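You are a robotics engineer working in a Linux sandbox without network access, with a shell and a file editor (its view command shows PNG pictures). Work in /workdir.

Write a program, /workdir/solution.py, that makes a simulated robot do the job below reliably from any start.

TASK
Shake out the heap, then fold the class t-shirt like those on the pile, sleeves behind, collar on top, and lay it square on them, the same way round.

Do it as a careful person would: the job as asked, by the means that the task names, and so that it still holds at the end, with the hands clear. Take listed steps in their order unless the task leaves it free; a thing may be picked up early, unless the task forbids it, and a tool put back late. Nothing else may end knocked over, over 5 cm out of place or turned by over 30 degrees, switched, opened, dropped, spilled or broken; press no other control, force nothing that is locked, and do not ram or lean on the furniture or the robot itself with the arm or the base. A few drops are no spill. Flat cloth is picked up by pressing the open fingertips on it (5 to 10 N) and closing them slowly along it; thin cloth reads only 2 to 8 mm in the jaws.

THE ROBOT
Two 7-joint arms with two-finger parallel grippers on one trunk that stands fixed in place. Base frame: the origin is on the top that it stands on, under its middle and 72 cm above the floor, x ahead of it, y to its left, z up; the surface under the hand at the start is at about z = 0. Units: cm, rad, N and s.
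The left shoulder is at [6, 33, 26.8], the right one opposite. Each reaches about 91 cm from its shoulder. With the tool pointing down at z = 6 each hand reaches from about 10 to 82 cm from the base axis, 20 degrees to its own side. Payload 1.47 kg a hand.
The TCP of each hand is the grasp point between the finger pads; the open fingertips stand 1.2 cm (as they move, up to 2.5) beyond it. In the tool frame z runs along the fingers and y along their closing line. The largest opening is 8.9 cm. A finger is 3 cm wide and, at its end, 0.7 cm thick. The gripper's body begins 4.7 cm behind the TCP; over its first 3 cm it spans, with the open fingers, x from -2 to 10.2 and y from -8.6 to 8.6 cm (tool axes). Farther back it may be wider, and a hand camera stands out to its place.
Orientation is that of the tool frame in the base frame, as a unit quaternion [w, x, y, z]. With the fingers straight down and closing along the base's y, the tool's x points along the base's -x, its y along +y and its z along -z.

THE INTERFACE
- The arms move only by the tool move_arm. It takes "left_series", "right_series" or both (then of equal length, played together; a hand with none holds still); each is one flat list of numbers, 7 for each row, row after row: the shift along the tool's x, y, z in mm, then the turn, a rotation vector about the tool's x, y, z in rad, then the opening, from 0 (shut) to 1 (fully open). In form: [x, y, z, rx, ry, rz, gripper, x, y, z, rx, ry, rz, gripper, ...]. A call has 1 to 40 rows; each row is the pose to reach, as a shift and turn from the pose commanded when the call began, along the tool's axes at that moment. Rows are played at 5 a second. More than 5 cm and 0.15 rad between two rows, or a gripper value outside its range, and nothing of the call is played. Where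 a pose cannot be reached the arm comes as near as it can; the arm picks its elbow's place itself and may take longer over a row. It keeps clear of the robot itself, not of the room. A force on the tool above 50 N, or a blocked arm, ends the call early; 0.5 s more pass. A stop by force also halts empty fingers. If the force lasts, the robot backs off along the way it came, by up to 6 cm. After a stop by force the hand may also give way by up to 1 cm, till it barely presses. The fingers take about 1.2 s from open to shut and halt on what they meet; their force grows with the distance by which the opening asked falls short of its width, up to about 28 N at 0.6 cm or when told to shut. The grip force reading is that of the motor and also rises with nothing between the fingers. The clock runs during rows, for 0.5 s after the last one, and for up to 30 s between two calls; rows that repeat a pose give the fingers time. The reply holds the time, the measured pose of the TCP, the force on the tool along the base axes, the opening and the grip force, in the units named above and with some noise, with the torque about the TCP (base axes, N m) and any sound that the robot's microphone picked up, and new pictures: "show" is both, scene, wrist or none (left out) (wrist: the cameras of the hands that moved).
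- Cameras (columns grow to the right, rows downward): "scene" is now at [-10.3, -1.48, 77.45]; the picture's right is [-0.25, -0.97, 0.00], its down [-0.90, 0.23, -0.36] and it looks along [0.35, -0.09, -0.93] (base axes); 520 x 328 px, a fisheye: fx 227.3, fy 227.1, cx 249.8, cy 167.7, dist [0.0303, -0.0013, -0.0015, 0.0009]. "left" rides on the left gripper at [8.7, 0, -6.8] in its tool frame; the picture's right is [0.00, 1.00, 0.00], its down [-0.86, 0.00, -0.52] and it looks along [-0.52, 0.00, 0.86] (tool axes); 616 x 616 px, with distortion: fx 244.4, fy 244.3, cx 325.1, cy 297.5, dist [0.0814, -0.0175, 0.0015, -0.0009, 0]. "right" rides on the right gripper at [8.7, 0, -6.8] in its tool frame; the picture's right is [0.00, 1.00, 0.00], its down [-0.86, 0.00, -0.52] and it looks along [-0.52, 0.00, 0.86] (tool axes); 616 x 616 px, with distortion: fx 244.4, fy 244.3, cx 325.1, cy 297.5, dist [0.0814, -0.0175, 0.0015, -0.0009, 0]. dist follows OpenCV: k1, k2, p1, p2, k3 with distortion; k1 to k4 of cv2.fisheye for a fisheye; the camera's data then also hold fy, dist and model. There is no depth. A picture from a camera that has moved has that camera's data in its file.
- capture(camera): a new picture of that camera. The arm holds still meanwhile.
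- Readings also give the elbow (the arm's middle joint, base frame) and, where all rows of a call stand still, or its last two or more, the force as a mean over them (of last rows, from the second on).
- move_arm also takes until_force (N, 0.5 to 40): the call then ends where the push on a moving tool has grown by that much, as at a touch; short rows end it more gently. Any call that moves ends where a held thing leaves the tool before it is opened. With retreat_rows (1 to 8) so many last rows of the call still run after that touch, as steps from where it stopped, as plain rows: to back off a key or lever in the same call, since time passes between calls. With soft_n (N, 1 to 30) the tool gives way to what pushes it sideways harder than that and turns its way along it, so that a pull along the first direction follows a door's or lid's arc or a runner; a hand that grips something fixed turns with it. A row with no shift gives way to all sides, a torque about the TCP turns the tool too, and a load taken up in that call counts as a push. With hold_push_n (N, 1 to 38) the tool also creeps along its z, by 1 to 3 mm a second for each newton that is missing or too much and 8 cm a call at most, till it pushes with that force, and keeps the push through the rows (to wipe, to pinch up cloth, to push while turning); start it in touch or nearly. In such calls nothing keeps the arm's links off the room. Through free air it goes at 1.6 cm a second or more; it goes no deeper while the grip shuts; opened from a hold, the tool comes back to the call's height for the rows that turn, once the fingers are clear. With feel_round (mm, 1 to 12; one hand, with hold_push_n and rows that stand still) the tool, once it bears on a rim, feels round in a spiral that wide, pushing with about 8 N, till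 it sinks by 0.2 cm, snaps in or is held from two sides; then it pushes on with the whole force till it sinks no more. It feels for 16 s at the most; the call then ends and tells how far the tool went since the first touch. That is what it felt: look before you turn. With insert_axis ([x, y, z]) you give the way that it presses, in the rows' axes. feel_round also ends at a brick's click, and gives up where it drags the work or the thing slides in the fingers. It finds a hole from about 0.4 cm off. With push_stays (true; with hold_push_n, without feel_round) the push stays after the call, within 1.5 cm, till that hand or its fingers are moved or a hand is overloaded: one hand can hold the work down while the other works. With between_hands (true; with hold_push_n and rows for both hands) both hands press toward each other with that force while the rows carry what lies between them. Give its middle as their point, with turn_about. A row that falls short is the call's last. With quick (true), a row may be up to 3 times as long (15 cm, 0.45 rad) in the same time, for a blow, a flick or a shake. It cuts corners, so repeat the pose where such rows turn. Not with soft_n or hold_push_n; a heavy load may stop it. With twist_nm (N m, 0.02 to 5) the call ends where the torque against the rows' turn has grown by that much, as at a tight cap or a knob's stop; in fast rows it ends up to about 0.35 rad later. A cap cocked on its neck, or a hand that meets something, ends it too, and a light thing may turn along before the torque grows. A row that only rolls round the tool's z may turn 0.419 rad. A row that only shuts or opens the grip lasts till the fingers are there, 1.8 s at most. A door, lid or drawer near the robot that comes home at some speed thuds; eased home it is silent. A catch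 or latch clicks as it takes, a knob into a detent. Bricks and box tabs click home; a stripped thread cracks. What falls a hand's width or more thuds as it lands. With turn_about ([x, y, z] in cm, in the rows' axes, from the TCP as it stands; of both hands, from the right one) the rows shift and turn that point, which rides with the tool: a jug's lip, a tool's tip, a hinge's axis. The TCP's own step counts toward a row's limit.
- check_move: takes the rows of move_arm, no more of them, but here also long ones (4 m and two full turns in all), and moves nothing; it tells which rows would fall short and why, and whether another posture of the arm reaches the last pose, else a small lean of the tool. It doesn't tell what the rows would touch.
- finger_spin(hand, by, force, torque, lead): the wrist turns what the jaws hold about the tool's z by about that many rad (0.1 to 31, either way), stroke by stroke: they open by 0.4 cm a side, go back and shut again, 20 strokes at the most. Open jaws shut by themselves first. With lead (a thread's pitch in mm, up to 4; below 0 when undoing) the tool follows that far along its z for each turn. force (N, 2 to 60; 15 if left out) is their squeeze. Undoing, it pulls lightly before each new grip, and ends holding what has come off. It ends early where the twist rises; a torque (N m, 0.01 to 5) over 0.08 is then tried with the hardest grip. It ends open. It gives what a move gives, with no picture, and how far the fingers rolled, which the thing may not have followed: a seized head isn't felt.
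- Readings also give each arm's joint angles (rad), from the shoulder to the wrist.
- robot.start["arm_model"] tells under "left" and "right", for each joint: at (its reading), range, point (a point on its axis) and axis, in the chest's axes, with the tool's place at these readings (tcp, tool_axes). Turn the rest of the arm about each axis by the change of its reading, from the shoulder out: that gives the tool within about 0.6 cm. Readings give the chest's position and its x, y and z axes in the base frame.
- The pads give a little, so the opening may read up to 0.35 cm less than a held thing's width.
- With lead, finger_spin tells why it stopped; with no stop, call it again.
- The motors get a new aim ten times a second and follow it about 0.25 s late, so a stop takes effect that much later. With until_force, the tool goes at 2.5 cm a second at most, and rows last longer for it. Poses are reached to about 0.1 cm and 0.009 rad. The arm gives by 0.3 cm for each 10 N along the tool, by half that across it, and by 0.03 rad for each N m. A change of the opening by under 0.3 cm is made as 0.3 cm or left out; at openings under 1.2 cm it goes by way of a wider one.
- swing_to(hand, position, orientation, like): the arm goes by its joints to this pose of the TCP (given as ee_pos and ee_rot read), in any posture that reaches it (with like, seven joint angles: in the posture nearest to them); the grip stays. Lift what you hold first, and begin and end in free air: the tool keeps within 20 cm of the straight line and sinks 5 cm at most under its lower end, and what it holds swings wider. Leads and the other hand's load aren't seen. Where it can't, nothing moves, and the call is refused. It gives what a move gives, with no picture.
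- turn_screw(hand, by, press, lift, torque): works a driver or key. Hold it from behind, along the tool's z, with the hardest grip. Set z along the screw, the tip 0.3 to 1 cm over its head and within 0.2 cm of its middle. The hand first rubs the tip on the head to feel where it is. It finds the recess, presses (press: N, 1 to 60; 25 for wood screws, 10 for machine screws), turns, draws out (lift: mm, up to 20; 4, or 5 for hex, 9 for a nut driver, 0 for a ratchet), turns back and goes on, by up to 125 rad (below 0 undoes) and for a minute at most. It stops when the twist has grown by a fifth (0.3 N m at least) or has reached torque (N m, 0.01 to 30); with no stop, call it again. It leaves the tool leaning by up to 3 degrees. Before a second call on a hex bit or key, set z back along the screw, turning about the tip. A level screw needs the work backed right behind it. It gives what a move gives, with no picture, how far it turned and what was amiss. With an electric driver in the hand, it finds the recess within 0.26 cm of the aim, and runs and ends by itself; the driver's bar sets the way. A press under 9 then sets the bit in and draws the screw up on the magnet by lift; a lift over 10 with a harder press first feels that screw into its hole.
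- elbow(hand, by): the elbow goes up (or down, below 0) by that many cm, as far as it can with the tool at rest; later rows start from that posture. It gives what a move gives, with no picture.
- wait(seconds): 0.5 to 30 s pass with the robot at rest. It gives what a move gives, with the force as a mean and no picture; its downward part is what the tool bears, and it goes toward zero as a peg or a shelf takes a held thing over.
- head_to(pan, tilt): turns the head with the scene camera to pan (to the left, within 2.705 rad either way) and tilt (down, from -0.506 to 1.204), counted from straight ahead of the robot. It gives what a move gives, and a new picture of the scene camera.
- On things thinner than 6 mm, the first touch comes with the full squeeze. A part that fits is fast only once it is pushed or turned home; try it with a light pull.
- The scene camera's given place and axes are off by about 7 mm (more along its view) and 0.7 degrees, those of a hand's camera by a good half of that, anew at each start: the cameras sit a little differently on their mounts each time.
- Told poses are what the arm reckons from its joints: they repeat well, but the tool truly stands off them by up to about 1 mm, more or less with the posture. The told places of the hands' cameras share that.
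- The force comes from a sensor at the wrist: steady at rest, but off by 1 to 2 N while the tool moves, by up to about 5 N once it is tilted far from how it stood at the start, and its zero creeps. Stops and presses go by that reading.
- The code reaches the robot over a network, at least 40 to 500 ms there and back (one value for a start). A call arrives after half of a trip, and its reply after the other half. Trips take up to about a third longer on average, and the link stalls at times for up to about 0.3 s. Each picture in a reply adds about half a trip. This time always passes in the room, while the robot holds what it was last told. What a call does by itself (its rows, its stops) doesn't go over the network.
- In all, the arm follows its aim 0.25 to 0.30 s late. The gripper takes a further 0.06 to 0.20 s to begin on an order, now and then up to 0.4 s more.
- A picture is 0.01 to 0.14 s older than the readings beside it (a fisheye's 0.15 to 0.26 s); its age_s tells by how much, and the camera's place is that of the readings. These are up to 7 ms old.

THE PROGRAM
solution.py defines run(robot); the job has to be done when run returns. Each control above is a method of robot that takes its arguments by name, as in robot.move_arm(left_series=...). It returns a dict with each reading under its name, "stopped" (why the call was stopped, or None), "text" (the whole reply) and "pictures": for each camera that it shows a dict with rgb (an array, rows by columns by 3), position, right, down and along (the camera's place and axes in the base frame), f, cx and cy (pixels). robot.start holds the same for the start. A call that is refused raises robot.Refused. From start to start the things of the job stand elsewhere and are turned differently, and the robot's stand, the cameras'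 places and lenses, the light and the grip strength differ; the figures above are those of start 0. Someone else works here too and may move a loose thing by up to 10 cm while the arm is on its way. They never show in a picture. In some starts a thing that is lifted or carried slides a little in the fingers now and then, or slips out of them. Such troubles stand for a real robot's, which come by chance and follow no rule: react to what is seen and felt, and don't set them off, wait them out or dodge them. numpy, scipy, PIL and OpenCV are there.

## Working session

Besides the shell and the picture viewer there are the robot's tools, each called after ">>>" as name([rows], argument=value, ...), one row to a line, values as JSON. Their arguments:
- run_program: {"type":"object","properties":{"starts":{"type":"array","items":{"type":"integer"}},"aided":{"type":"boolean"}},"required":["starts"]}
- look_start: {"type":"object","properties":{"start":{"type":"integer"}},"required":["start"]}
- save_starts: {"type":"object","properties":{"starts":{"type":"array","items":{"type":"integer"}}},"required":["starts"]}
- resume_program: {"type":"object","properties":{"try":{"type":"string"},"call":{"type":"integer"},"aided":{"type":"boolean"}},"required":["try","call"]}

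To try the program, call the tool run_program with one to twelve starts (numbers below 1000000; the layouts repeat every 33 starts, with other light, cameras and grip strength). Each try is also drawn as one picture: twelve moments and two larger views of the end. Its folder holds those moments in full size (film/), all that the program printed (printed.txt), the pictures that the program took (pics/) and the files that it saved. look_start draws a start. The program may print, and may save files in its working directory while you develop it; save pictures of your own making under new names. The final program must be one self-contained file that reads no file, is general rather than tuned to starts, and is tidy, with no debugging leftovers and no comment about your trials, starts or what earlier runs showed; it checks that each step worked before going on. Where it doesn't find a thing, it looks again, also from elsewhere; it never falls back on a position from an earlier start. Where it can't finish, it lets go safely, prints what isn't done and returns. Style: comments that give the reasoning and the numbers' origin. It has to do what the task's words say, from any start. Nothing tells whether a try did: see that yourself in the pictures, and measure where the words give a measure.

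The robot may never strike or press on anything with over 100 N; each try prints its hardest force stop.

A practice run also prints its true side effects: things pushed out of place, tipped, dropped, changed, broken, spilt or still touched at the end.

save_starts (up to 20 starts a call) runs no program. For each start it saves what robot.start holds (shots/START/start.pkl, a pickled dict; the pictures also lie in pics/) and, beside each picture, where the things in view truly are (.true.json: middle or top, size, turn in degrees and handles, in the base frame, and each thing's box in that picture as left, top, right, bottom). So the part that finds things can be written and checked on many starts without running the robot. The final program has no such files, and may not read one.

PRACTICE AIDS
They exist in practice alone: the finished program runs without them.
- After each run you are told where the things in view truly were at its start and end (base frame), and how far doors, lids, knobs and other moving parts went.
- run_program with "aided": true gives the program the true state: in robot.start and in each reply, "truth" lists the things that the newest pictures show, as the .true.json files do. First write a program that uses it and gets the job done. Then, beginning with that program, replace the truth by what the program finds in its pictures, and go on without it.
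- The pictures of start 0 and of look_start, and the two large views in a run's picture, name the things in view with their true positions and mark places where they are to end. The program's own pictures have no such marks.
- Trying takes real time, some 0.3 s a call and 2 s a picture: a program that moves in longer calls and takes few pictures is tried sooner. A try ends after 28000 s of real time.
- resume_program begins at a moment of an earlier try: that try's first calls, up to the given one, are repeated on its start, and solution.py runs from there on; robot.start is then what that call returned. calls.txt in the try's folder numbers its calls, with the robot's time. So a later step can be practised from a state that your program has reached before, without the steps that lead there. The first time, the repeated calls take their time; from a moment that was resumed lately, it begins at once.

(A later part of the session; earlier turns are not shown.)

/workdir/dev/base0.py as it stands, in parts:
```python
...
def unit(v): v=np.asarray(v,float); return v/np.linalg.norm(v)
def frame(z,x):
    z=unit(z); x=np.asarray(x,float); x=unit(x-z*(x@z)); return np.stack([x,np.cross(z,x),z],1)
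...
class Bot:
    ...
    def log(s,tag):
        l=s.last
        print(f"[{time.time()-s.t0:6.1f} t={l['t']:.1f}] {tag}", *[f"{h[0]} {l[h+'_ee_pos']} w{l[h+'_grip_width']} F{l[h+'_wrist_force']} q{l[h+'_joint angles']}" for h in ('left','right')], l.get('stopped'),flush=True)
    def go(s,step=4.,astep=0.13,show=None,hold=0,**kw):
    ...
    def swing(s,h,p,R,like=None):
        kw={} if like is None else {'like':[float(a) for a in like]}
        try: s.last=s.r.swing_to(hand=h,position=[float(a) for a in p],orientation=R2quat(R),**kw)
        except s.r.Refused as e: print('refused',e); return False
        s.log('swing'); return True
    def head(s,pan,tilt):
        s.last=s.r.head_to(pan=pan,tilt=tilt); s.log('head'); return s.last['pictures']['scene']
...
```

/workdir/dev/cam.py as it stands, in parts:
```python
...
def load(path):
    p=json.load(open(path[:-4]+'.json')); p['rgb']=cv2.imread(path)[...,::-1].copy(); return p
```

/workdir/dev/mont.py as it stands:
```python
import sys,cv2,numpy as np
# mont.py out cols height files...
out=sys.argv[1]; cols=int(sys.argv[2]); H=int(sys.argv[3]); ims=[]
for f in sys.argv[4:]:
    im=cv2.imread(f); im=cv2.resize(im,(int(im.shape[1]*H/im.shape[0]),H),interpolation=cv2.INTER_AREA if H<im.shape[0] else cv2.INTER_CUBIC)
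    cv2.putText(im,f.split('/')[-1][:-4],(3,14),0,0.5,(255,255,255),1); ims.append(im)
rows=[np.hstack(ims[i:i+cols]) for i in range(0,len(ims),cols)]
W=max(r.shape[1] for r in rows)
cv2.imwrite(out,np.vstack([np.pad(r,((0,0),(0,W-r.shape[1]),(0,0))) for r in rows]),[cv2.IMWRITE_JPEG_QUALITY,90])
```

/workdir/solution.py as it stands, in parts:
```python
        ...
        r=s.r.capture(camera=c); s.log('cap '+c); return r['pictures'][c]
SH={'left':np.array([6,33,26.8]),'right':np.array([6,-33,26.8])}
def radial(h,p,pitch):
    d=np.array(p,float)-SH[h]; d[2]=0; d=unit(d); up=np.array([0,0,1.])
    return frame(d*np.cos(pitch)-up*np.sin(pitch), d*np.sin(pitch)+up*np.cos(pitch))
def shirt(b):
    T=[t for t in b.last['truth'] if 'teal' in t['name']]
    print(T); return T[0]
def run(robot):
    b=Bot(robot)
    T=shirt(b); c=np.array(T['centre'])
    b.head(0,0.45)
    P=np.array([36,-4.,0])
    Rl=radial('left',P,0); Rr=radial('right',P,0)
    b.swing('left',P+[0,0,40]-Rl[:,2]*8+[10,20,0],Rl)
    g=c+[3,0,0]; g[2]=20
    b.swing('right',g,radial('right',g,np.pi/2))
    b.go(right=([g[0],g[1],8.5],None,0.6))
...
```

```bash
cd /workdir; ls runs; for r in runs/*start3 runs/*start4; do ls -l --time-style=full-iso $r $r/pics | head -14; cut -c1-330 $r/printed.txt; done
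```

```text
002_start1
004_start1
005_start3
005_start4
runs/005_start3:
total 1632
-rw-r--r-- 1 agent agent     308 1970-01-01 00:00:00.000000000 +0000 calls.txt
drwxr-xr-x 2 agent agent    4096 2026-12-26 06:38:13.237601549 +0000 film
-rw-r--r-- 1 agent agent 1638607 1970-01-01 00:00:00.000000000 +0000 film.png
drwxr-xr-x 2 agent agent    4096 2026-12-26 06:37:22.980908000 +0000 pics
-rw-r--r-- 1 agent agent    6387 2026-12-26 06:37:23.021603804 +0000 printed.txt
-rw-r--r-- 1 agent agent    4362 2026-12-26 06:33:50.901528294 +0000 solution.py

runs/005_start3/pics:
total 9256
-rw-r--r-- 1 agent agent    269 1970-01-01 00:00:00.000000000 +0000 000_left.json
-rw-r--r-- 1 agent agent 567894 1970-01-01 00:00:00.000000000 +0000 000_left.png
-rw-r--r-- 1 agent agent    268 1970-01-01 00:00:00.000000000 +0000 000_right.json
[{'name': 'teal class t-shirt', 'centre': [29.6, 9.5, 3.2], 'corners': [[32.0, 21.4, 0.3], [26.4, 20.3, 0.4], [24.2, -2.1, 0.9], [33.1, -0.8, 0.2]], 'top_z': 11.1, 'own_corners': [[23.9, 15.0, 0.1], [29.4, 10.2, 0.1], [25.7, -0.9, 0.1], [31.5, 18.7, 0.1]], 'lies_open': 0.21, 'neck': [33.6, 1.8, 0.5]}]
[   2.1 t=1.6] head l [35.1, 30.16, 36.0] w8.87 F[0.0, -0.1, 0.1] q[1.431, -1.033, -0.689, 2.154, -0.604, 1.847, -2.293] r [39.02, -3.0, 31.33] w8.87 F[0.0, 0.1, 0.0] q[0.649, -0.115, 0.082, 1.922, 0.009, 1.332, -2.412] None
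[   4.3 t=5.0] swing l [41.02, 22.2, 39.98] w8.87 F[1.1, -0.5, 1.0] q[0.389, -1.037, -0.426, 2.864, 1.559, 0.667, -2.025] r [39.02, -2.99, 31.33] w8.87 F[0.0, 0.0, 0.0] q[0.649, -0.115, 0.082, 1.922, 0.009, 1.332, -2.412] None
[   6.5 t=8.5] swing l [41.01, 22.18, 39.99] w8.87 F[1.4, -0.4, 0.9] q[0.389, -1.038, -0.424, 2.864, 1.559, 0.667, -2.025] r [32.59, 9.47, 20.03] w8.87 F[0.2, 0.1, 0.2] q[0.969, 0.131, 0.045, 1.965, -0.005, 1.047, 0.005] None
[   9.5 t=9.7] go l [41.01, 22.18, 39.99] w8.87 F[1.1, -0.5, 1.1] q[0.389, -1.038, -0.424, 2.864, 1.559, 0.667, -2.025] r [32.65, 9.56, 8.53] w5.32 F[0.3, 0.1, 0.6] q[0.958, 0.304, 0.056, 2.098, -0.024, 0.742, 0.017] None
[  35.9 t=15.4] go l [41.01, 22.18, 39.99] w8.87 F[1.2, -0.7, 1.2] q[0.389, -1.038, -0.424, 2.864, 1.559, 0.667, -2.025] r [32.6, 9.5, 8.5] w0.65 F[0.1, 0.1, 0.4] q[0.958, 0.3, 0.056, 2.101, -0.024, 0.738, 0.017] None
[  56.1 t=19.8] go l [41.01, 22.18, 39.99] w8.87 F[1.4, -0.4, 1.4] q[0.389, -1.038, -0.424, 2.864, 1.559, 0.667, -2.025] r [36.11, -3.76, 80.05] w0.65 F[-0.3, -0.1, -0.4] q[0.843, -0.609, -0.044, 1.84, -0.106, 0.346, 0.075] None
[  58.2 t=19.8] cap left l [41.01, 22.18, 39.99] w8.87 F[1.4, -0.4, 1.4] q[0.389, -1.038, -0.424, 2.864, 1.559, 0.667, -2.025] r [36.11, -3.76, 80.05] w0.65 F[-0.3, -0.1, -0.4] q[0.843, -0.609, -0.044, 1.84, -0.106, 0.346, 0.075] None
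[{'name': 'teal class t-shirt', 'centre': [39.2, 0.4, 70.2], 'corners': [[44.1, 6.7, 62.8], [30.7, 4.2, 57.3], [33.8, -4.5, 63.0], [49.5, -1.2, 71.7]], 'top_z': 83.1, 'own_corners': [[37.9, 0.6, 59.4], [38.2, -1.2, 65.0], [49.1, 1.0, 62.7], [32.5, 4.6, 56.5]], 'lies_open': 0.12, 'neck': [42.1, 4.9, 63.2]}]
L 25.249241572768078 3
[  68.6 t=22.1] go l [28.04, 10.08, 58.05] w8.87 F[1.5, -0.8, 0.9] q[0.291, -1.333, 0.257, 2.639, 1.365, 0.529, -1.049] r [36.11, -3.76, 80.04] w0.65 F[-0.3, -0.3, -0.2] q[0.843, -0.609, -0.045, 1.84, -0.106, 0.346, 0.075] None
[{'name': 'teal class t-shirt', 'centre': [39.1, 0.5, 70.1], 'corners': [[43.9, 6.9, 62.9], [30.5, 4.0, 57.3], [33.8, -4.6, 62.9], [49.5, -0.9, 71.7]], 'top_z': 83.1, 'own_corners': [[37.8, 0.8, 59.4], [38.2, -1.1, 64.9], [49.0, 1.3, 62.7], [32.3, 4.5, 56.5]], 'lies_open': 0.13, 'neck': [42.0, 5.0, 63.2]}]
[  76.6 t=23.7] go l [32.6, 4.08, 57.97] w8.87 F[1.3, -0.3, 1.2] q[0.286, -1.038, 0.391, 2.48, 1.672, 0.377, -1.319] r [36.11, -3.76, 80.05] w0.65 F[-0.3, -0.2, -0.3] q[0.843, -0.609, -0.044, 1.84, -0.106, 0.346, 0.077] None
[ 101.9 t=29.5] go l [32.61, 4.08, 57.92] w0.41 F[1.5, -0.2, 1.0] q[0.29, -1.037, 0.384, 2.482, 1.686, 0.384, -1.335] r [36.11, -3.76, 80.04] w0.65 F[-0.4, -0.2, -0.3] q[0.843, -0.611, -0.045, 1.84, -0.106, 0.346, 0.075] None
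[{'name': 'teal class t-shirt', 'centre': [39.1, 0.3, 70.1], 'corners': [[49.6, 3.0, 64.0], [31.5, 5.2, 59.6], [34.0, -4.6, 62.9], [49.5, -0.8, 71.7]], 'top_z': 83.1, 'own_corners': [[37.8, 0.1, 59.4], [38.1, -1.3, 64.9], [49.2, 1.3, 62.8], [32.6, 4.2, 56.5]], 'lies_open': 0.11, 'neck': [41.5, 4.6, 63.1]}]
[ 114.4 t=31.7] go l [32.63, 4.09, 57.91] w0.41 F[1.3, -0.2, 0.9] q[0.29, -1.037, 0.384, 2.482, 1.684, 0.384, -1.335] r [36.1, -3.77, 80.03] w8.87 F[-0.4, -0.1, 0.5] q[0.843, -0.611, -0.045, 1.84, -0.106, 0.347, 0.075] None
[ 124.0 t=33.9] go l [32.63, 4.09, 57.91] w0.41 F[1.4, -0.2, 0.8] q[0.29, -1.037, 0.384, 2.482, 1.684, 0.384, -1.335] r [43.97, -26.07, 69.96] w8.87 F[-0.4, -0.3, 0.1] q[1.107, -1.075, -0.557, 2.164, -0.117, 0.394, -0.375] None
[ 141.2 t=37.1] go l [35.91, -3.96, 90.06] w0.41 F[1.5, -0.5, 0.3] q[-0.335, -0.346, 0.75, 1.126, 0.782, 0.737, -0.37] r [44.0, -26.01, 35.0] w8.87 F[-0.8, -0.3, 0.3] q[0.974, -1.475, -1.318, 3.025, -0.349, -0.108, -0.956] None
[{'name': 'teal class t-shirt', 'centre': [38.6, -5.0, 69.4], 'corners': [[41.0, 1.5, 48.6], [35.1, 1.9, 56.3], [32.4, -10.5, 49.5], [47.4, -11.0, 55.3]], 'top_z': 93.2, 'own_corners': [[34.7, -5.3, 63.2], [33.8, -10.0, 46.9], [39.1, 0.8, 48.8], [35.9, -3.9, 88.6]], 'lies_open': 0.11, 'neck': [34.0, -6.5, 71.9]}]
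L 43.63163187413463 1
[ 153.1 t=39.4] go l [35.91, -3.95, 90.06] w0.41 F[1.7, -0.4, 0.2] q[-0.335, -0.346, 0.75, 1.126, 0.782, 0.737, -0.37] r [28.76, -14.78, 48.42] w8.87 F[-0.3, -0.3, 0.2] q[0.785, -1.593, -0.241, 3.1, -0.323, 0.066, 0.082] None
[{'name': 'teal class t-shirt', 'centre': [38.6, -5.1, 69.4], 'corners': [[40.7, 1.6, 48.6], [34.9, 2.0, 56.4], [33.4, -11.7, 49.5], [47.4, -11.1, 54.8]], 'top_z': 93.2, 'own_corners': [[34.6, -5.6, 63.2], [34.7, -11.1, 46.9], [38.8, 1.0, 48.9], [35.9, -3.9, 88.6]], 'lies_open': 0.11, 'neck': [34.1, -6.6, 71.9]}]
[ 160.5 t=40.8] go l [35.92, -3.95, 90.06] w0.41 F[1.6, -0.4, 0.2] q[-0.335, -0.346, 0.75, 1.126, 0.782, 0.738, -0.368] r [35.18, -10.86, 48.37] w8.87 F[-0.4, -0.1, 0.0] q[0.801, -1.063, -0.278, 2.972, -0.309, -0.339, 0.049] None
[ 178.8 t=44.3] go l [35.92, -3.96, 90.06] w0.41 F[1.3, -0.4, 0.2] q[-0.335, -0.346, 0.75, 1.126, 0.782, 0.737, -0.37] r [35.16, -10.79, 48.34] w0.24 F[-0.3, -0.2, 0.4] q[0.796, -1.058, -0.272, 2.974, -0.305, -0.347, 0.051] None
[{'name': 'teal class t-shirt', 'centre': [38.4, -5.1, 69.4], 'corners': [[40.6, 1.3, 48.6], [34.4, 1.6, 57.4], [32.6, -12.4, 50.5], [47.6, -9.7, 55.1]], 'top_z': 93.2, 'own_corners': [[33.7, -5.5, 63.3], [34.4, -11.5, 47.0], [38.6, 0.8, 48.8], [35.9, -3.9, 88.6]], 'lies_open': 0.11, 'neck': [33.7, -6.3, 71.9]}]
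[ 211.1 t=47.9] go l [42.01, 16.39, 54.97] w0.41 F[0.5, -0.2, 0.4] q[-0.374, -0.731, 0.4, 1.922, 0.541, 1.278, -0.403] r [41.97, -24.48, 55.0] w0.24 F[-0.3, 0.1, -0.1] q[0.586, -0.726, -0.171, 1.986, -0.248, 1.211, 0.199] None
[{'name': 'teal class t-shirt', 'centre': [44.5, -3.7, 43.9], 'corners': [[45.4, 16.0, 54.0], [40.1, 17.3, 54.4], [40.5, -24.9, 55.8], [45.2, -24.4, 51.6]], 'top_z': 58.1, 'own_corners': [[41.8, -8.9, 34.8], [40.4, -24.8, 54.9], [44.5, -14.8, 23.9], [40.9, 17.0, 54.1]], 'lies_open': 0.21, 'neck': [42.6, 8.8, 34.5]}]
runs/005_start4:
total 1564
-rw-r--r-- 1 agent agent     310 1970-01-01 00:00:00.000000000 +0000 calls.txt
drwxr-xr-x 2 agent agent    4096 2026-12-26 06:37:54.793602377 +0000 film
-rw-r--r-- 1 agent agent 1570148 1970-01-01 00:00:00.000000000 +0000 film.png
drwxr-xr-x 2 agent agent    4096 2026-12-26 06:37:29.380233561 +0000 pics
-rw-r--r-- 1 agent agent    6421 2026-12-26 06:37:29.429603516 +0000 printed.txt
-rw-r--r-- 1 agent agent    4362 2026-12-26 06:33:51.469772940 +0000 solution.py

runs/005_start4/pics:
total 8880
-rw-r--r-- 1 agent agent    272 1970-01-01 00:00:00.000000000 +0000 000_left.json
-rw-r--r-- 1 agent agent 454116 1970-01-01 00:00:00.000000000 +0000 000_left.png
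-rw-r--r-- 1 agent agent    272 1970-01-01 00:00:00.000000000 +0000 000_right.json
[{'name': 'teal class t-shirt', 'centre': [24.2, 5.4, 3.2], 'corners': [[21.2, 17.2, 0.3], [16.7, 13.8, 0.4], [24.3, -7.4, 0.8], [31.8, -2.4, 0.2]], 'top_z': 11.1, 'own_corners': [[16.6, 7.9, 0.1], [23.7, 5.9, 0.1], [25.1, -5.6, 0.1], [21.9, 14.5, 0.1]], 'lies_open': 0.2, 'neck': [31.1, 0.2, 0.5]}]
[   2.1 t=1.6] head l [42.64, 37.46, 29.38] w8.88 F[0.0, 0.0, 0.0] q[-0.724, -0.433, 0.501, 2.215, 0.209, 1.318, 2.826] r [46.27, -1.49, 33.23] w8.88 F[0.1, 0.0, -0.3] q[0.438, 0.115, 0.243, 1.607, -0.028, 1.421, -2.457] None
[   7.3 t=7.9] swing l [40.96, 22.22, 39.99] w8.88 F[-0.2, -0.2, -0.4] q[0.052, -0.942, -0.222, 2.868, 1.653, 0.953, -2.018] r [46.27, -1.47, 33.23] w8.88 F[0.1, 0.1, 0.1] q[0.44, 0.115, 0.243, 1.607, -0.028, 1.421, -2.457] None
[  11.0 t=11.4] swing l [40.96, 22.22, 40.0] w8.88 F[-0.4, -0.1, -0.2] q[0.051, -0.942, -0.22, 2.868, 1.653, 0.953, -2.016] r [27.18, 5.35, 20.0] w8.88 F[0.5, 0.3, 0.4] q[0.901, -0.072, 0.162, 2.204, 0.014, 1.011, -0.009] None
[  14.1 t=12.7] go l [40.96, 22.22, 40.01] w8.88 F[-0.2, 0.1, -0.3] q[0.051, -0.944, -0.22, 2.868, 1.653, 0.953, -2.016] r [27.23, 5.47, 8.52] w5.35 F[0.0, 0.2, -0.1] q[0.892, 0.134, 0.175, 2.335, -0.037, 0.682, 0.028] None
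[  27.2 t=14.9] go l [40.96, 22.22, 40.0] w8.88 F[0.0, 0.0, -0.2] q[0.051, -0.942, -0.22, 2.868, 1.653, 0.953, -2.016] r [27.19, 5.45, 8.5] w0.65 F[0.5, 0.0, 0.3] q[0.89, 0.131, 0.176, 2.342, -0.031, 0.672, 0.023] None
[  55.4 t=19.3] go l [40.96, 22.22, 40.0] w8.88 F[0.0, 0.0, -0.3] q[0.051, -0.942, -0.22, 2.868, 1.653, 0.953, -2.016] r [35.86, -3.93, 80.01] w0.65 F[-1.3, 2.7, -2.6] q[0.777, -0.62, -0.002, 1.852, -0.028, 0.337, 0.026] None
[  57.1 t=19.3] cap left l [40.96, 22.22, 40.0] w8.88 F[0.0, 0.0, -0.3] q[0.051, -0.942, -0.22, 2.868, 1.653, 0.953, -2.016] r [35.86, -3.93, 80.01] w0.65 F[-1.3, 2.7, -2.6] q[0.777, -0.62, -0.002, 1.852, -0.028, 0.337, 0.026] None
[{'name': 'teal class t-shirt', 'centre': [38.7, -0.2, 69.0], 'corners': [[41.0, 7.4, 60.4], [29.6, 4.2, 54.7], [35.7, -6.1, 63.4], [47.9, -3.8, 61.1]], 'top_z': 83.1, 'own_corners': [[36.7, -1.7, 58.7], [38.8, -2.7, 65.6], [48.1, -2.3, 60.6], [31.0, 4.2, 54.4]], 'lies_open': 0.12, 'neck': [39.6, 5.2, 60.9]}]
L 27.305468316804244 3
[  68.7 t=21.5] go l [26.56, 9.57, 55.87] w8.88 F[-0.2, -0.3, -0.1] q[0.079, -1.492, 0.323, 2.707, 1.518, 0.733, -1.059] r [35.86, -3.93, 79.99] w0.65 F[-1.4, 2.5, -2.5] q[0.777, -0.62, -0.002, 1.852, -0.028, 0.337, 0.024] None
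[{'name': 'teal class t-shirt', 'centre': [38.6, -0.1, 69.0], 'corners': [[40.8, 7.5, 60.4], [29.3, 4.6, 54.9], [35.7, -6.0, 63.4], [47.8, -4.0, 61.1]], 'top_z': 83.0, 'own_corners': [[36.6, -1.6, 58.7], [38.8, -2.7, 65.6], [48.1, -2.6, 60.5], [30.7, 4.6, 54.5]], 'lies_open': 0.12, 'neck': [39.5, 5.2, 60.9]}]
[  76.5 t=22.8] go l [31.1, 4.27, 55.98] w8.88 F[-0.3, -0.3, -0.3] q[0.003, -1.251, 0.485, 2.573, 1.785, 0.651, -1.255] r [35.86, -3.93, 80.0] w0.65 F[-1.3, 2.5, -2.1] q[0.777, -0.62, -0.002, 1.852, -0.028, 0.339, 0.026] None
[ 103.6 t=28.5] go l [31.08, 4.28, 55.95] w0.45 F[-0.5, -0.3, -0.3] q[0.003, -1.253, 0.485, 2.574, 1.787, 0.651, -1.257] r [35.86, -3.93, 79.99] w0.65 F[-1.5, 2.2, -2.5] q[0.777, -0.62, -0.002, 1.852, -0.028, 0.337, 0.024] None
[{'name': 'teal class t-shirt', 'centre': [38.5, -0.3, 69.0], 'corners': [[40.3, 6.9, 60.1], [29.8, 5.7, 56.0], [35.3, -5.8, 64.4], [48.0, -3.9, 61.2]], 'top_z': 83.0, 'own_corners': [[36.7, -1.6, 58.7], [38.8, -2.8, 65.6], [48.2, -2.5, 60.6], [30.3, 5.5, 54.6]], 'lies_open': 0.11, 'neck': [39.1, 4.5, 60.7]}]
[ 118.1 t=30.6] go l [31.09, 4.27, 55.93] w0.47 F[-0.4, 0.0, -0.5] q[0.003, -1.253, 0.485, 2.574, 1.787, 0.651, -1.255] r [35.85, -3.94, 80.01] w8.88 F[-1.4, 2.4, -1.4] q[0.778, -0.62, -0.003, 1.852, -0.028, 0.339, 0.024] None
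[ 127.2 t=32.6] go l [31.09, 4.28, 55.93] w0.47 F[-0.4, -0.2, -0.5] q[0.005, -1.253, 0.485, 2.574, 1.787, 0.651, -1.255] r [44.13, -25.93, 69.97] w8.88 F[-1.2, 2.8, -1.6] q[1.077, -1.054, -0.546, 2.171, -0.038, 0.375, -0.433] None
[ 145.4 t=35.9] go l [35.94, -4.07, 90.08] w0.47 F[-0.4, -0.1, -1.1] q[-0.658, -0.456, 0.805, 1.089, 1.091, 0.869, -0.454] r [44.07, -26.03, 35.11] w8.88 F[-1.4, 2.5, -1.7] q[0.979, -1.475, -1.29, 3.028, -0.262, -0.122, -1.018] None
[{'name': 'teal class t-shirt', 'centre': [38.6, -4.9, 68.8], 'corners': [[43.9, 2.5, 53.6], [34.9, 2.8, 52.3], [29.7, -9.1, 63.7], [42.9, -14.3, 53.1]], 'top_z': 93.0, 'own_corners': [[29.6, -8.0, 63.9], [41.2, -9.9, 45.7], [39.2, -4.5, 48.5], [35.2, -2.8, 88.8]], 'lies_open': 0.12, 'neck': [32.9, -6.2, 72.5]}]
L 45.06928998775108 1
[ 154.9 t=37.6] go l [35.94, -4.06, 90.08] w0.47 F[-0.5, 0.0, -1.1] q[-0.658, -0.454, 0.803, 1.089, 1.091, 0.871, -0.454] r [36.15, -14.8, 47.18] w8.88 F[-1.3, 2.9, -2.0] q[0.895, -1.223, -0.387, 3.03, -0.017, -0.258, -0.346] None
[{'name': 'teal class t-shirt', 'centre': [38.9, -5.1, 68.8], 'corners': [[44.3, 2.4, 53.6], [35.3, 1.9, 52.1], [30.1, -8.3, 63.5], [43.0, -14.7, 53.2]], 'top_z': 93.0, 'own_corners': [[30.1, -7.2, 63.6], [42.6, -10.3, 45.8], [40.3, -5.0, 48.5], [35.2, -2.8, 88.8]], 'lies_open': 0.12, 'neck': [33.3, -5.8, 72.4]}]
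[ 163.6 t=39.2] go l [35.93, -4.07, 90.09] w0.47 F[-0.5, 0.0, -1.1] q[-0.658, -0.456, 0.803, 1.089, 1.091, 0.871, -0.452] r [42.93, -9.89, 47.33] w8.88 F[-1.6, 2.6, -1.7] q[1.168, -0.805, -0.583, 2.826, -0.051, -0.531, -0.365] None
[ 192.7 t=44.9] go l [35.94, -4.06, 90.08] w0.47 F[-0.2, 0.1, -1.0] q[-0.658, -0.456, 0.803, 1.089, 1.091, 0.869, -0.454] r [42.88, -9.91, 47.25] w0.28 F[-1.5, 2.5, -1.4] q[1.175, -0.81, -0.593, 2.827, -0.059, -0.527, -0.367] None
[{'name': 'teal class t-shirt', 'centre': [38.9, -5.0, 68.8], 'corners': [[45.5, -6.8, 48.7], [37.5, 3.2, 56.7], [30.2, -8.6, 63.5], [39.7, -15.1, 55.6]], 'top_z': 93.0, 'own_corners': [[30.0, -7.5, 63.7], [43.7, -9.2, 45.6], [40.4, -4.4, 48.6], [35.2, -2.8, 88.8]], 'lies_open': 0.13, 'neck': [33.1, -5.9, 72.4]}]
[ 217.1 t=48.4] go l [42.08, 17.11, 54.97] w0.47 F[-0.3, -0.4, -0.2] q[-0.623, -0.808, 0.468, 1.908, 0.709, 1.381, -0.527] r [41.99, -25.17, 55.0] w0.28 F[-0.2, 2.2, -0.1] q[0.286, -0.712, -0.033, 1.995, -0.054, 1.185, 0.04] None
[{'name': 'teal class t-shirt', 'centre': [44.4, -3.0, 44.0], 'corners': [[45.3, 16.6, 54.2], [39.8, 18.0, 55.1], [41.4, -25.3, 53.1], [46.4, -24.4, 51.5]], 'top_z': 57.6, 'own_corners': [[41.3, -9.0, 36.3], [41.4, -25.3, 53.1], [44.5, -13.1, 22.9], [40.4, 18.0, 55.3]], 'lies_open': 0.18, 'neck': [43.4, 10.4, 34.5]}]
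```

```bash
cd /workdir; P=runs/005_start3/pics; ls $P/*.png | tr '\n' ' ' | sed 's#runs/005_start3/pics/##g'; python3 dev/mont.py v/a.jpg 3 420 $(ls $P/*_scene.png | tail -n 4) $(ls $P/*_right.png | tail -n 4) $(ls $P/*_left.png | tail -n 1)
```

```text
000_left.png 000_right.png 000_scene.png 001_scene.png 008_scene.png 009_left.png 010_left.png 010_scene.png 011_left.png 012_left.png 012_scene.png 015_left.png 015_right.png 015_scene.png 016_right.png 016_scene.png 017_right.png 018_right.png 018_scene.png 019_left.png 019_right.png 019_scene.png 
```

View /workdir/v/a.jpg

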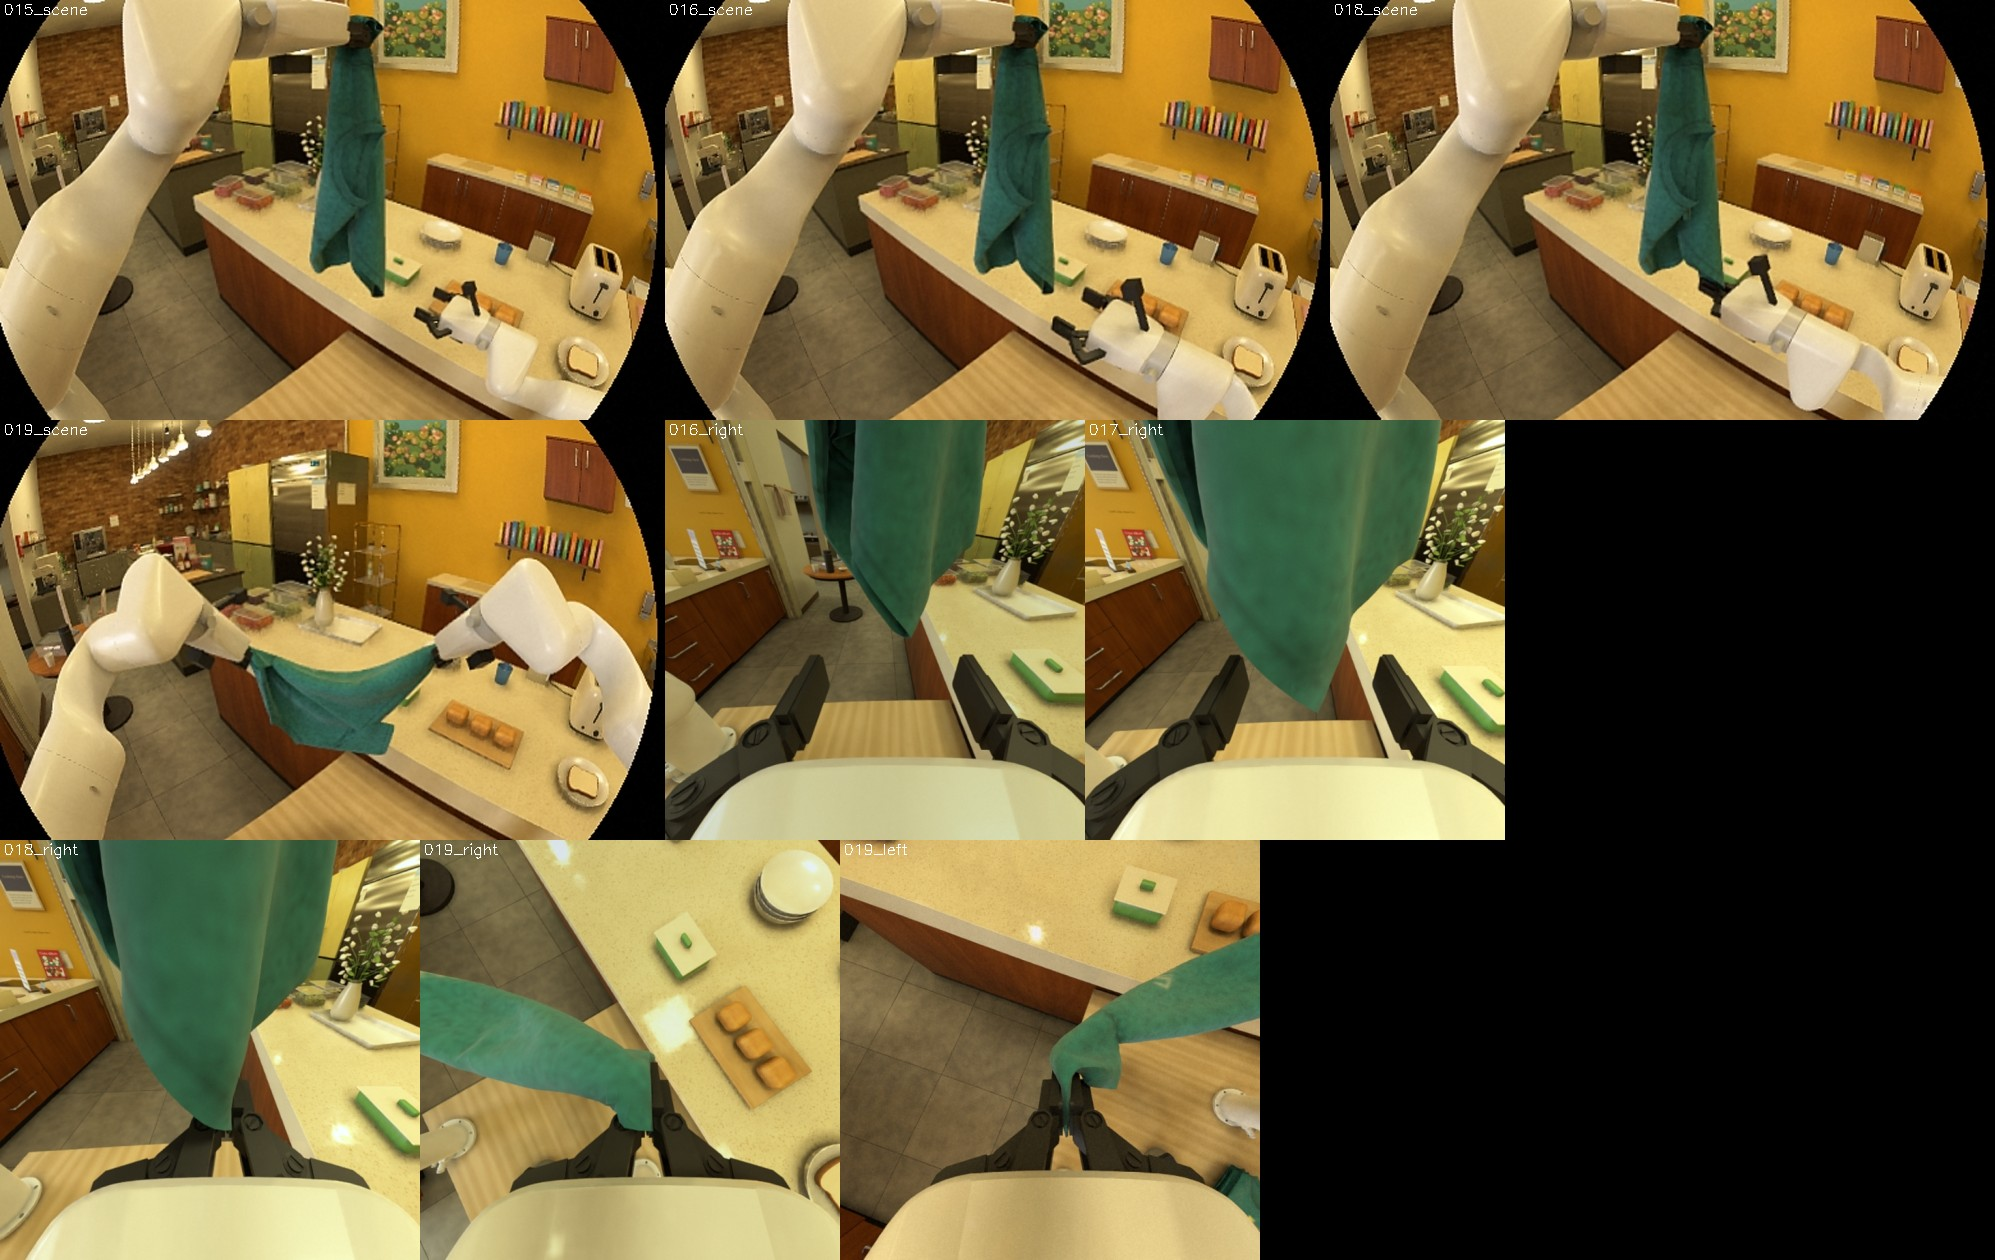

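```bash
cd /workdir; python3 - <<'E'
s=open('dev/base0.py').read()
s=s.replace('''        print(f"[{time.time()-s.t0:6.1f} t={l['t']:.1f}] {tag}", *[f"{h[0]} {l[h+'_ee_pos']} w{l[h+'_grip_width']} F{l[h+'_wrist_force']} q{l[h+'_joint angles']}" for h in ('left','right')], l.get('stopped'),flush=True)''',
'''        s.n=getattr(s,'n',0)+(not tag.startswith('cap'))
        f=lambda a,k=1:','.join(f'{v:.{k}f}' for v in a)
        open('log.txt','a').write(f"{s.n} [{time.time()-s.t0:.0f} t={l['t']:.1f}] {tag} "+' '.join(f"{h[0]} {f(l[h+'_ee_pos'])} w{l[h+'_grip_width']} F{f(l[h+'_wrist_force'])} q{f(l[h+'_joint angles'])}" for h in ('left','right'))+f" {l.get('stopped') or ''}\\n")''')
s+='''
SH={'left':np.array([6,33,26.8]),'right':np.array([6,-33,26.8])}
def radial(h,p,pitch):
    d=np.array(p,float)-SH[h]; d[2]=0; d=unit(d); up=np.array([0,0,1.])
    return frame(d*np.cos(pitch)-up*np.sin(pitch), d*np.sin(pitch)+up*np.cos(pitch))
def shirt(b,tag=''):
    T=[t for t in b.last['truth'] if 'teal' in t['name']][0]
    open('log.txt','a').write(f"   {tag} own {T['own_corners']} neck {T['neck']} open {T['lies_open']} top {T['top_z']}\\n"); return T
def ident(robot):
    for s in range(36):
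        d=pickle.load(open(f'/workdir/shots/{s}/start.pkl','rb'))
        if np.allclose(d['left_ee_pos'],robot.start['left_ee_pos'],atol=.1) and np.allclose(d['right_ee_pos'],robot.start['right_ee_pos'],atol=.1): return s
U=np.array([1,1,0])/2**.5; V=np.array([1,-1,0])/2**.5; Z=np.array([0,0,1.])
def uv(u,v,z): return U*u+V*v+Z*z
'''
open('dev/base0.py','w').write(s)
E
cat dev/base0.py > solution.py; cat >> solution.py <<'E'
def run(robot):
    b=Bot(robot); sid=ident(robot)
    T=shirt(b); c=np.array(T['centre'])
    b.head(0,0.6)
    P=np.array([33,-4.,0])
    RR={h:radial(h,P,0) for h in SH}; Rl,Rr=RR['left'],RR['right']
    b.swing('left',P+[0,0,50]-Rl[:,2]*15+[3,6,0],Rl,like=[0.7,-1.0,0,2.4,0,0,0])
    g=c+[3,0,0]; g[2]=20
    b.swing('right',g,radial('right',g,np.pi/2),like=[0.9,0,0,2.,0,1,0])
    b.go(right=([g[0],g[1],8.5],None,0.6))
    b.go(right=(None,None,0),rows=1)
    b.go(right=(P+[0,0,75],Rr,0),step=4.8,astep=.14,hold=3,show='scene')
    order=[3,2] if sid%2 else [2,3]
    for k,(hold,free,Rh,Rf) in enumerate([('right','left',Rr,Rl),('left','right',Rl,Rr)]):
        c=np.array(shirt(b)['own_corners'][order[k]])
        b.go(**{free:(c+[0,0,1.]-Rf[:,2]*7,Rf,1)},show='both')
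        c=np.array(shirt(b)['own_corners'][order[k]])
        b.go(**{free:(c+[0,0,1.]+Rf[:,2]*0.5,Rf,.6)},step=2.5)
        b.go(**{free:(None,None,0)},show='scene'); shirt(b)
        if k==0:
            b.go(**{hold:(None,None,1)})
            b.go(**{hold:(P+[0,-20,72],None,1)})
            b.go(**{hold:(P+[0,-20,45],None,1),free:(P+[0,0,85],None,0)},hold=4,show='both')
    d=19.5
    Rs={'left':frame([0,0,-1]+V*0.7,V),'right':frame([0,0,-1]-V*0.4,-V)}
    def both(u,z,**kw): b.go(left=(uv(u,23-d,z),Rs['left'],0),right=(uv(u,23+d,z),Rs['right'],0),**kw)
    both(18,50,hold=3,show='both'); shirt(b,'held')
    if sid%3==0:
        for i in range(2):
            both(18,58,step=9,quick=True); both(18,48,step=9,quick=True)
    b.go(left=(uv(10,23-d,36),Rs['left'],0),right=(uv(10,23+d,36),Rs['right'],0),show='scene'); shirt(b)
    b.head(0,1.1)
    both(10,28); both(20,12); both(33,3,show='both'); shirt(b)
    b.go(left=(None,None,0.5),right=(None,None,.5))
    both=None
    b.go(left=([40,25,35],None,1),right=(uv(18,23,25),radial('right',uv(18,23,0),np.pi/2-0.54),1),show='both'); shirt(b,'laid')
    b.go(right=([35,-35,35],None,1),show='scene')
E
```

```text
(no output)
```

>>> run_program(starts=[3,4,5,6,8,9,10,12,13,15,16,18], aided=true)

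```text
start 3: the program ran to its end; ended at 66 s after 28 calls; force stops 0; side effects: none; picture: runs/006_start3/film.png
truly, at the start (base frame, cm): teal class t-shirt middle [29.6, 9.5, 3.2], its own corners (two of the hem, then the upper outer ends) [[23.9, 15.0, 0.1], [29.4, 10.2, 0.1], [25.7, -0.9, 0.1], [31.5, 18.7, 0.1]], the middle of its top edge [33.6, 1.8, 0.5], 21% lying open
truly, at the end (base frame, cm): teal class t-shirt middle [31.2, -5.3, 1.7], its own corners (two of the hem, then the upper outer ends) [[26.4, -13.9, 0.3], [45.5, -16.5, 0.2], [45.7, -14.0, 0.4], [15.5, 12.8, 0.6]], the middle of its top edge [32.5, 1.7, 0.2], 35% lying open

start 4: the program ran to its end; ended at 58 s after 24 calls; force stops 0; side effects: none; picture: runs/006_start4/film.png
truly, at the start (base frame, cm): teal class t-shirt middle [24.2, 5.4, 3.2], its own corners (two of the hem, then the upper outer ends) [[16.6, 7.9, 0.1], [23.7, 5.9, 0.1], [25.1, -5.6, 0.1], [21.9, 14.5, 0.1]], the middle of its top edge [31.1, 0.2, 0.5], 20% lying open
truly, at the end (base frame, cm): teal class t-shirt middle [45.7, -14.0, 2.2], its own corners (two of the hem, then the upper outer ends) [[53.5, -24.8, 1.1], [50.9, -19.4, 0.2], [47.7, -11.7, 0.1], [50.3, -8.4, 1.1]], the middle of its top edge [33.5, -16.4, 0.2], 25% lying open

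start 5: the program ran to its end; ended at 57 s after 24 calls; force stops 0; side effects: none; picture: runs/006_start5/film.png
truly, at the start (base frame, cm): teal class t-shirt middle [26.0, 4.0, 3.2], its own corners (two of the hem, then the upper outer ends) [[21.2, 10.3, 0.1], [26.0, 4.8, 0.1], [20.6, -5.6, 0.1], [29.3, 12.9, 0.1]], the middle of its top edge [28.9, -4.2, 0.5], 21% lying open
truly, at the end (base frame, cm): teal class t-shirt middle [27.1, -2.7, 1.5], its own corners (two of the hem, then the upper outer ends) [[14.6, 12.9, 0.2], [27.9, 0.7, 0.2], [47.6, -18.6, 1.1], [12.8, 11.0, 1.4]], the middle of its top edge [35.8, 3.3, 0.2], 38% lying open

start 6: the program ran to its end; ended at 63 s after 28 calls; force stops 0; side effects: none; picture: runs/006_start6/film.png
truly, at the start (base frame, cm): teal class t-shirt middle [19.7, 10.1, 3.2], its own corners (two of the hem, then the upper outer ends) [[13.1, 14.5, 0.1], [19.4, 10.8, 0.1], [17.6, -0.8, 0.1], [20.0, 19.6, 0.1]], the middle of its top edge [25.0, 3.2, 0.5], 20% lying open
truly, at the end (base frame, cm): teal class t-shirt middle [36.4, -8.8, 1.8], its own corners (two of the hem, then the upper outer ends) [[44.2, -24.7, 0.2], [50.1, -20.9, 2.6], [35.3, -3.4, 0.3], [18.8, -8.6, 0.3]], the middle of its top edge [28.2, -1.9, 3.7], 38% lying open

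start 8: the program ran to its end; ended at 62 s after 24 calls; force stops 0; side effects: none; picture: runs/006_start8/film.png
truly, at the start (base frame, cm): teal class t-shirt middle [18.1, 14.7, 3.2], its own corners (two of the hem, then the upper outer ends) [[12.9, 20.7, 0.1], [18.0, 15.4, 0.1], [13.4, 4.7, 0.1], [20.8, 23.8, 0.1]], the middle of its top edge [21.5, 6.7, 0.5], 21% lying open
truly, at the end (base frame, cm): teal class t-shirt middle [26.3, -4.6, 1.1], its own corners (two of the hem, then the upper outer ends) [[31.3, -18.3, 0.1], [11.5, 4.8, 0.1], [10.6, 7.4, 0.2], [46.2, -17.6, 1.1]], the middle of its top edge [32.1, -4.2, 1.0], 41% lying open
refused it found no way there; nothing moved

start 9: the program ran to its end; ended at 72 s after 28 calls; force stops 0; side effects: none; picture: runs/006_start9/film.png
truly, at the start (base frame, cm): teal class t-shirt middle [16.9, 7.4, 3.2], its own corners (two of the hem, then the upper outer ends) [[10.5, 12.1, 0.1], [16.6, 8.1, 0.1], [14.4, -3.4, 0.1], [17.5, 16.8, 0.1]], the middle of its top edge [21.9, 0.3, 0.5], 21% lying open
truly, at the end (base frame, cm): teal class t-shirt middle [30.4, -3.3, 1.3], its own corners (two of the hem, then the upper outer ends) [[30.0, -13.2, 1.5], [43.6, -17.0, 0.9], [43.2, -17.5, 0.1], [10.4, 9.2, 0.5]], the middle of its top edge [20.2, -8.5, 1.3], 40% lying open

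start 10: the program ran to its end; ended at 61 s after 24 calls; force stops 0; side effects: none; picture: runs/006_start10/film.png
truly, at the start (base frame, cm): teal class t-shirt middle [16.6, 11.2, 3.2], its own corners (two of the hem, then the upper outer ends) [[9.7, 15.2, 0.1], [16.2, 11.9, 0.1], [15.3, 0.3, 0.1], [16.3, 20.7, 0.1]], the middle of its top edge [22.3, 4.7, 0.5], 21% lying open
truly, at the end (base frame, cm): teal class t-shirt middle [46.7, -3.9, 1.5], its own corners (two of the hem, then the upper outer ends) [[33.0, 4.9, 0.2], [37.3, -3.2, 0.1], [60.9, 0.6, 0.9], [58.8, 1.2, -5.2]], the middle of its top edge [45.3, -1.8, 1.8], 32% lying open

start 12: the program ran to its end; ended at 69 s after 28 calls; force stops 0; side effects: none; picture: runs/006_start12/film.png
truly, at the start (base frame, cm): teal class t-shirt middle [17.4, 10.4, 3.2], its own corners (two of the hem, then the upper outer ends) [[11.7, 15.9, 0.1], [17.2, 11.1, 0.1], [13.4, 0.1, 0.1], [19.4, 19.6, 0.1]], the middle of its top edge [21.3, 2.6, 0.5], 21% lying open
truly, at the end (base frame, cm): teal class t-shirt middle [38.9, -20.2, 2.8], its own corners (two of the hem, then the upper outer ends) [[35.7, -16.0, 0.2], [43.3, -19.6, 0.2], [43.8, -22.4, 0.8], [30.9, -21.8, 2.7]], the middle of its top edge [43.2, -14.1, 2.0], 22% lying open

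start 13: the program ran to its end; ended at 55 s after 24 calls; force stops 0; side effects: none; picture: runs/006_start13/film.png
truly, at the start (base frame, cm): teal class t-shirt middle [29.5, 9.0, 3.2], its own corners (two of the hem, then the upper outer ends) [[26.2, 16.2, 0.1], [29.6, 9.7, 0.1], [22.1, 0.8, 0.1], [34.7, 16.9, 0.1]], the middle of its top edge [30.5, 0.3, 0.5], 21% lying open
truly, at the end (base frame, cm): teal class t-shirt middle [27.2, -1.3, 1.4], its own corners (two of the hem, then the upper outer ends) [[16.2, 10.1, 0.2], [23.4, -3.4, 0.1], [48.4, -16.9, 0.2], [12.7, 13.7, 0.2]], the middle of its top edge [29.3, -2.7, 0.2], 34% lying open

start 15: the program ran to its end; ended at 62 s after 28 calls; force stops 0; side effects: none; picture: runs/006_start15/film.png
truly, at the start (base frame, cm): teal class t-shirt middle [17.3, 8.0, 3.2], its own corners (two of the hem, then the upper outer ends) [[9.8, 10.4, 0.1], [16.8, 8.5, 0.1], [18.3, -3.0, 0.1], [15.0, 17.1, 0.1]], the middle of its top edge [24.3, 2.8, 0.5], 21% lying open
truly, at the end (base frame, cm): teal class t-shirt middle [40.8, -17.2, 2.8], its own corners (two of the hem, then the upper outer ends) [[37.0, -23.3, 0.2], [36.5, -28.6, 0.2], [38.3, -15.8, 2.8], [32.8, -16.3, 0.2]], the middle of its top edge [40.7, -17.4, 2.2], 25% lying open
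refused it found no way there; nothing moved

start 16: the program ran to its end; ended at 61 s after 24 calls; force stops 0; side effects: none; picture: runs/006_start16/film.png
truly, at the start (base frame, cm): teal class t-shirt middle [21.3, 21.5, 3.2], its own corners (two of the hem, then the upper outer ends) [[16.6, 27.9, 0.1], [21.2, 22.2, 0.1], [15.7, 12.0, 0.1], [24.8, 30.3, 0.1]], the middle of its top edge [24.0, 13.2, 0.5], 21% lying open
truly, at the end (base frame, cm): teal class t-shirt middle [34.9, -6.7, 1.9], its own corners (two of the hem, then the upper outer ends) [[44.3, -23.0, 0.2], [41.3, -14.3, 0.1], [21.8, -3.3, 2.0], [47.9, -14.6, 3.8]], the middle of its top edge [25.1, -4.8, 0.3], 30% lying open
refused it found no way there; nothing moved

start 18: the program ran to its end; ended at 79 s after 28 calls; force stops 0; side effects: none; picture: runs/006_start18/film.png
truly, at the start (base frame, cm): teal class t-shirt middle [26.2, 10.6, 3.2], its own corners (two of the hem, then the upper outer ends) [[21.4, 16.9, 0.1], [26.2, 11.4, 0.1], [20.9, 1.0, 0.1], [29.5, 19.5, 0.1]], the middle of its top edge [29.1, 2.4, 0.5], 21% lying open
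truly, at the end (base frame, cm): teal class t-shirt middle [34.5, -6.9, 1.8], its own corners (two of the hem, then the upper outer ends) [[36.7, -9.1, 1.3], [43.4, -11.2, 0.8], [49.3, -17.7, 0.6], [20.9, 8.1, 0.7]], the middle of its top edge [33.9, -0.3, 0.2], 30% lying open
```

```bash
cd /workdir; for r in runs/006*; do echo $r $(stat -c %y $r/solution.py | cut -c12-19) $(stat -c %y $r/printed.txt | cut -c12-19) $(tail -n1 $r/log.txt | cut -c1-20); grep laid $r/log.txt; done;  python3 dev/mont.py v/a.jpg 4 300 $(for r in runs/006*; do ls $r/pics/*scene.png | tail -n1; done)
```

```text
runs/006_start10 06:42:31 06:42:32 24 [270 t=60.5] go l
   laid own [[33.0, 4.9, 0.2], [37.3, -3.2, 0.1], [60.9, 0.6, 0.9], [58.8, 1.2, -5.2]] neck [45.3, -1.8, 1.8] open 0.32 top 5.2
runs/006_start12 06:42:41 06:42:41 28 [493 t=68.7] go l
   laid own [[35.7, -16.0, 0.2], [43.3, -19.6, 0.2], [43.8, -22.4, 0.8], [30.9, -21.8, 2.7]] neck [43.2, -14.1, 2.0] open 0.22 top 8.4
runs/006_start13 06:42:40 06:42:41 24 [408 t=54.7] go l
   laid own [[16.2, 10.1, 0.2], [23.4, -3.4, 0.1], [48.4, -16.9, 0.2], [12.7, 13.7, 0.2]] neck [29.3, -2.7, 0.2] open 0.34 top 3.9
runs/006_start15 06:40:05 06:40:18 27 [597 t=62.4] go l
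   laid own [[37.0, -23.3, 0.2], [36.5, -28.6, 0.2], [38.3, -15.8, 2.8], [32.8, -16.3, 0.2]] neck [40.7, -17.4, 2.2] open 0.25 top 10.7
runs/006_start16 06:42:40 06:42:50 23 [415 t=60.8] go l
   laid own [[44.3, -23.0, 0.2], [41.3, -14.3, 0.1], [21.8, -3.3, 2.0], [47.9, -14.6, 3.8]] neck [25.1, -4.8, 0.3] open 0.3 top 5.6
runs/006_start18 06:42:32 06:42:32 28 [602 t=78.8] go l
   laid own [[36.7, -9.1, 1.3], [43.4, -11.2, 0.8], [49.3, -17.7, 0.6], [20.9, 8.1, 0.7]] neck [33.9, -0.3, 0.2] open 0.3 top 6.1
runs/006_start3 06:42:23 06:42:24 28 [471 t=66.2] go l
   laid own [[26.4, -13.9, 0.3], [45.5, -16.5, 0.2], [45.7, -14.0, 0.4], [15.5, 12.8, 0.6]] neck [32.5, 1.7, 0.2] open 0.35 top 6.5
runs/006_start4 06:40:06 06:40:06 24 [492 t=58.3] go l
   laid own [[53.5, -24.8, 1.1], [50.9, -19.4, 0.2], [47.7, -11.7, 0.1], [50.3, -8.4, 1.1]] neck [33.5, -16.4, 0.2] open 0.25 top 6.4
runs/006_start5 06:40:05 06:40:05 24 [465 t=57.0] go l
   laid own [[14.6, 12.9, 0.2], [27.9, 0.7, 0.2], [47.6, -18.6, 1.1], [12.8, 11.0, 1.4]] neck [35.8, 3.3, 0.2] open 0.38 top 4.9
runs/006_start6 06:40:04 06:40:05 28 [477 t=63.1] go l
   laid own [[44.2, -24.7, 0.2], [50.1, -20.9, 2.6], [35.3, -3.4, 0.3], [18.8, -8.6, 0.3]] neck [28.2, -1.9, 3.7] open 0.38 top 6.6
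runs/006_start8 06:40:03 06:40:13 23 [504 t=62.2] go l
   laid own [[31.3, -18.3, 0.1], [11.5, 4.8, 0.1], [10.6, 7.4, 0.2], [46.2, -17.6, 1.1]] neck [32.1, -4.2, 1.0] open 0.41 top 4.3
runs/006_start9 06:40:02 06:40:02 28 [542 t=71.3] go l
   laid own [[30.0, -13.2, 1.5], [43.6, -17.0, 0.9], [43.2, -17.5, 0.1], [10.4, 9.2, 0.5]] neck [20.2, -8.5, 1.3] open 0.4 top 5.0
```

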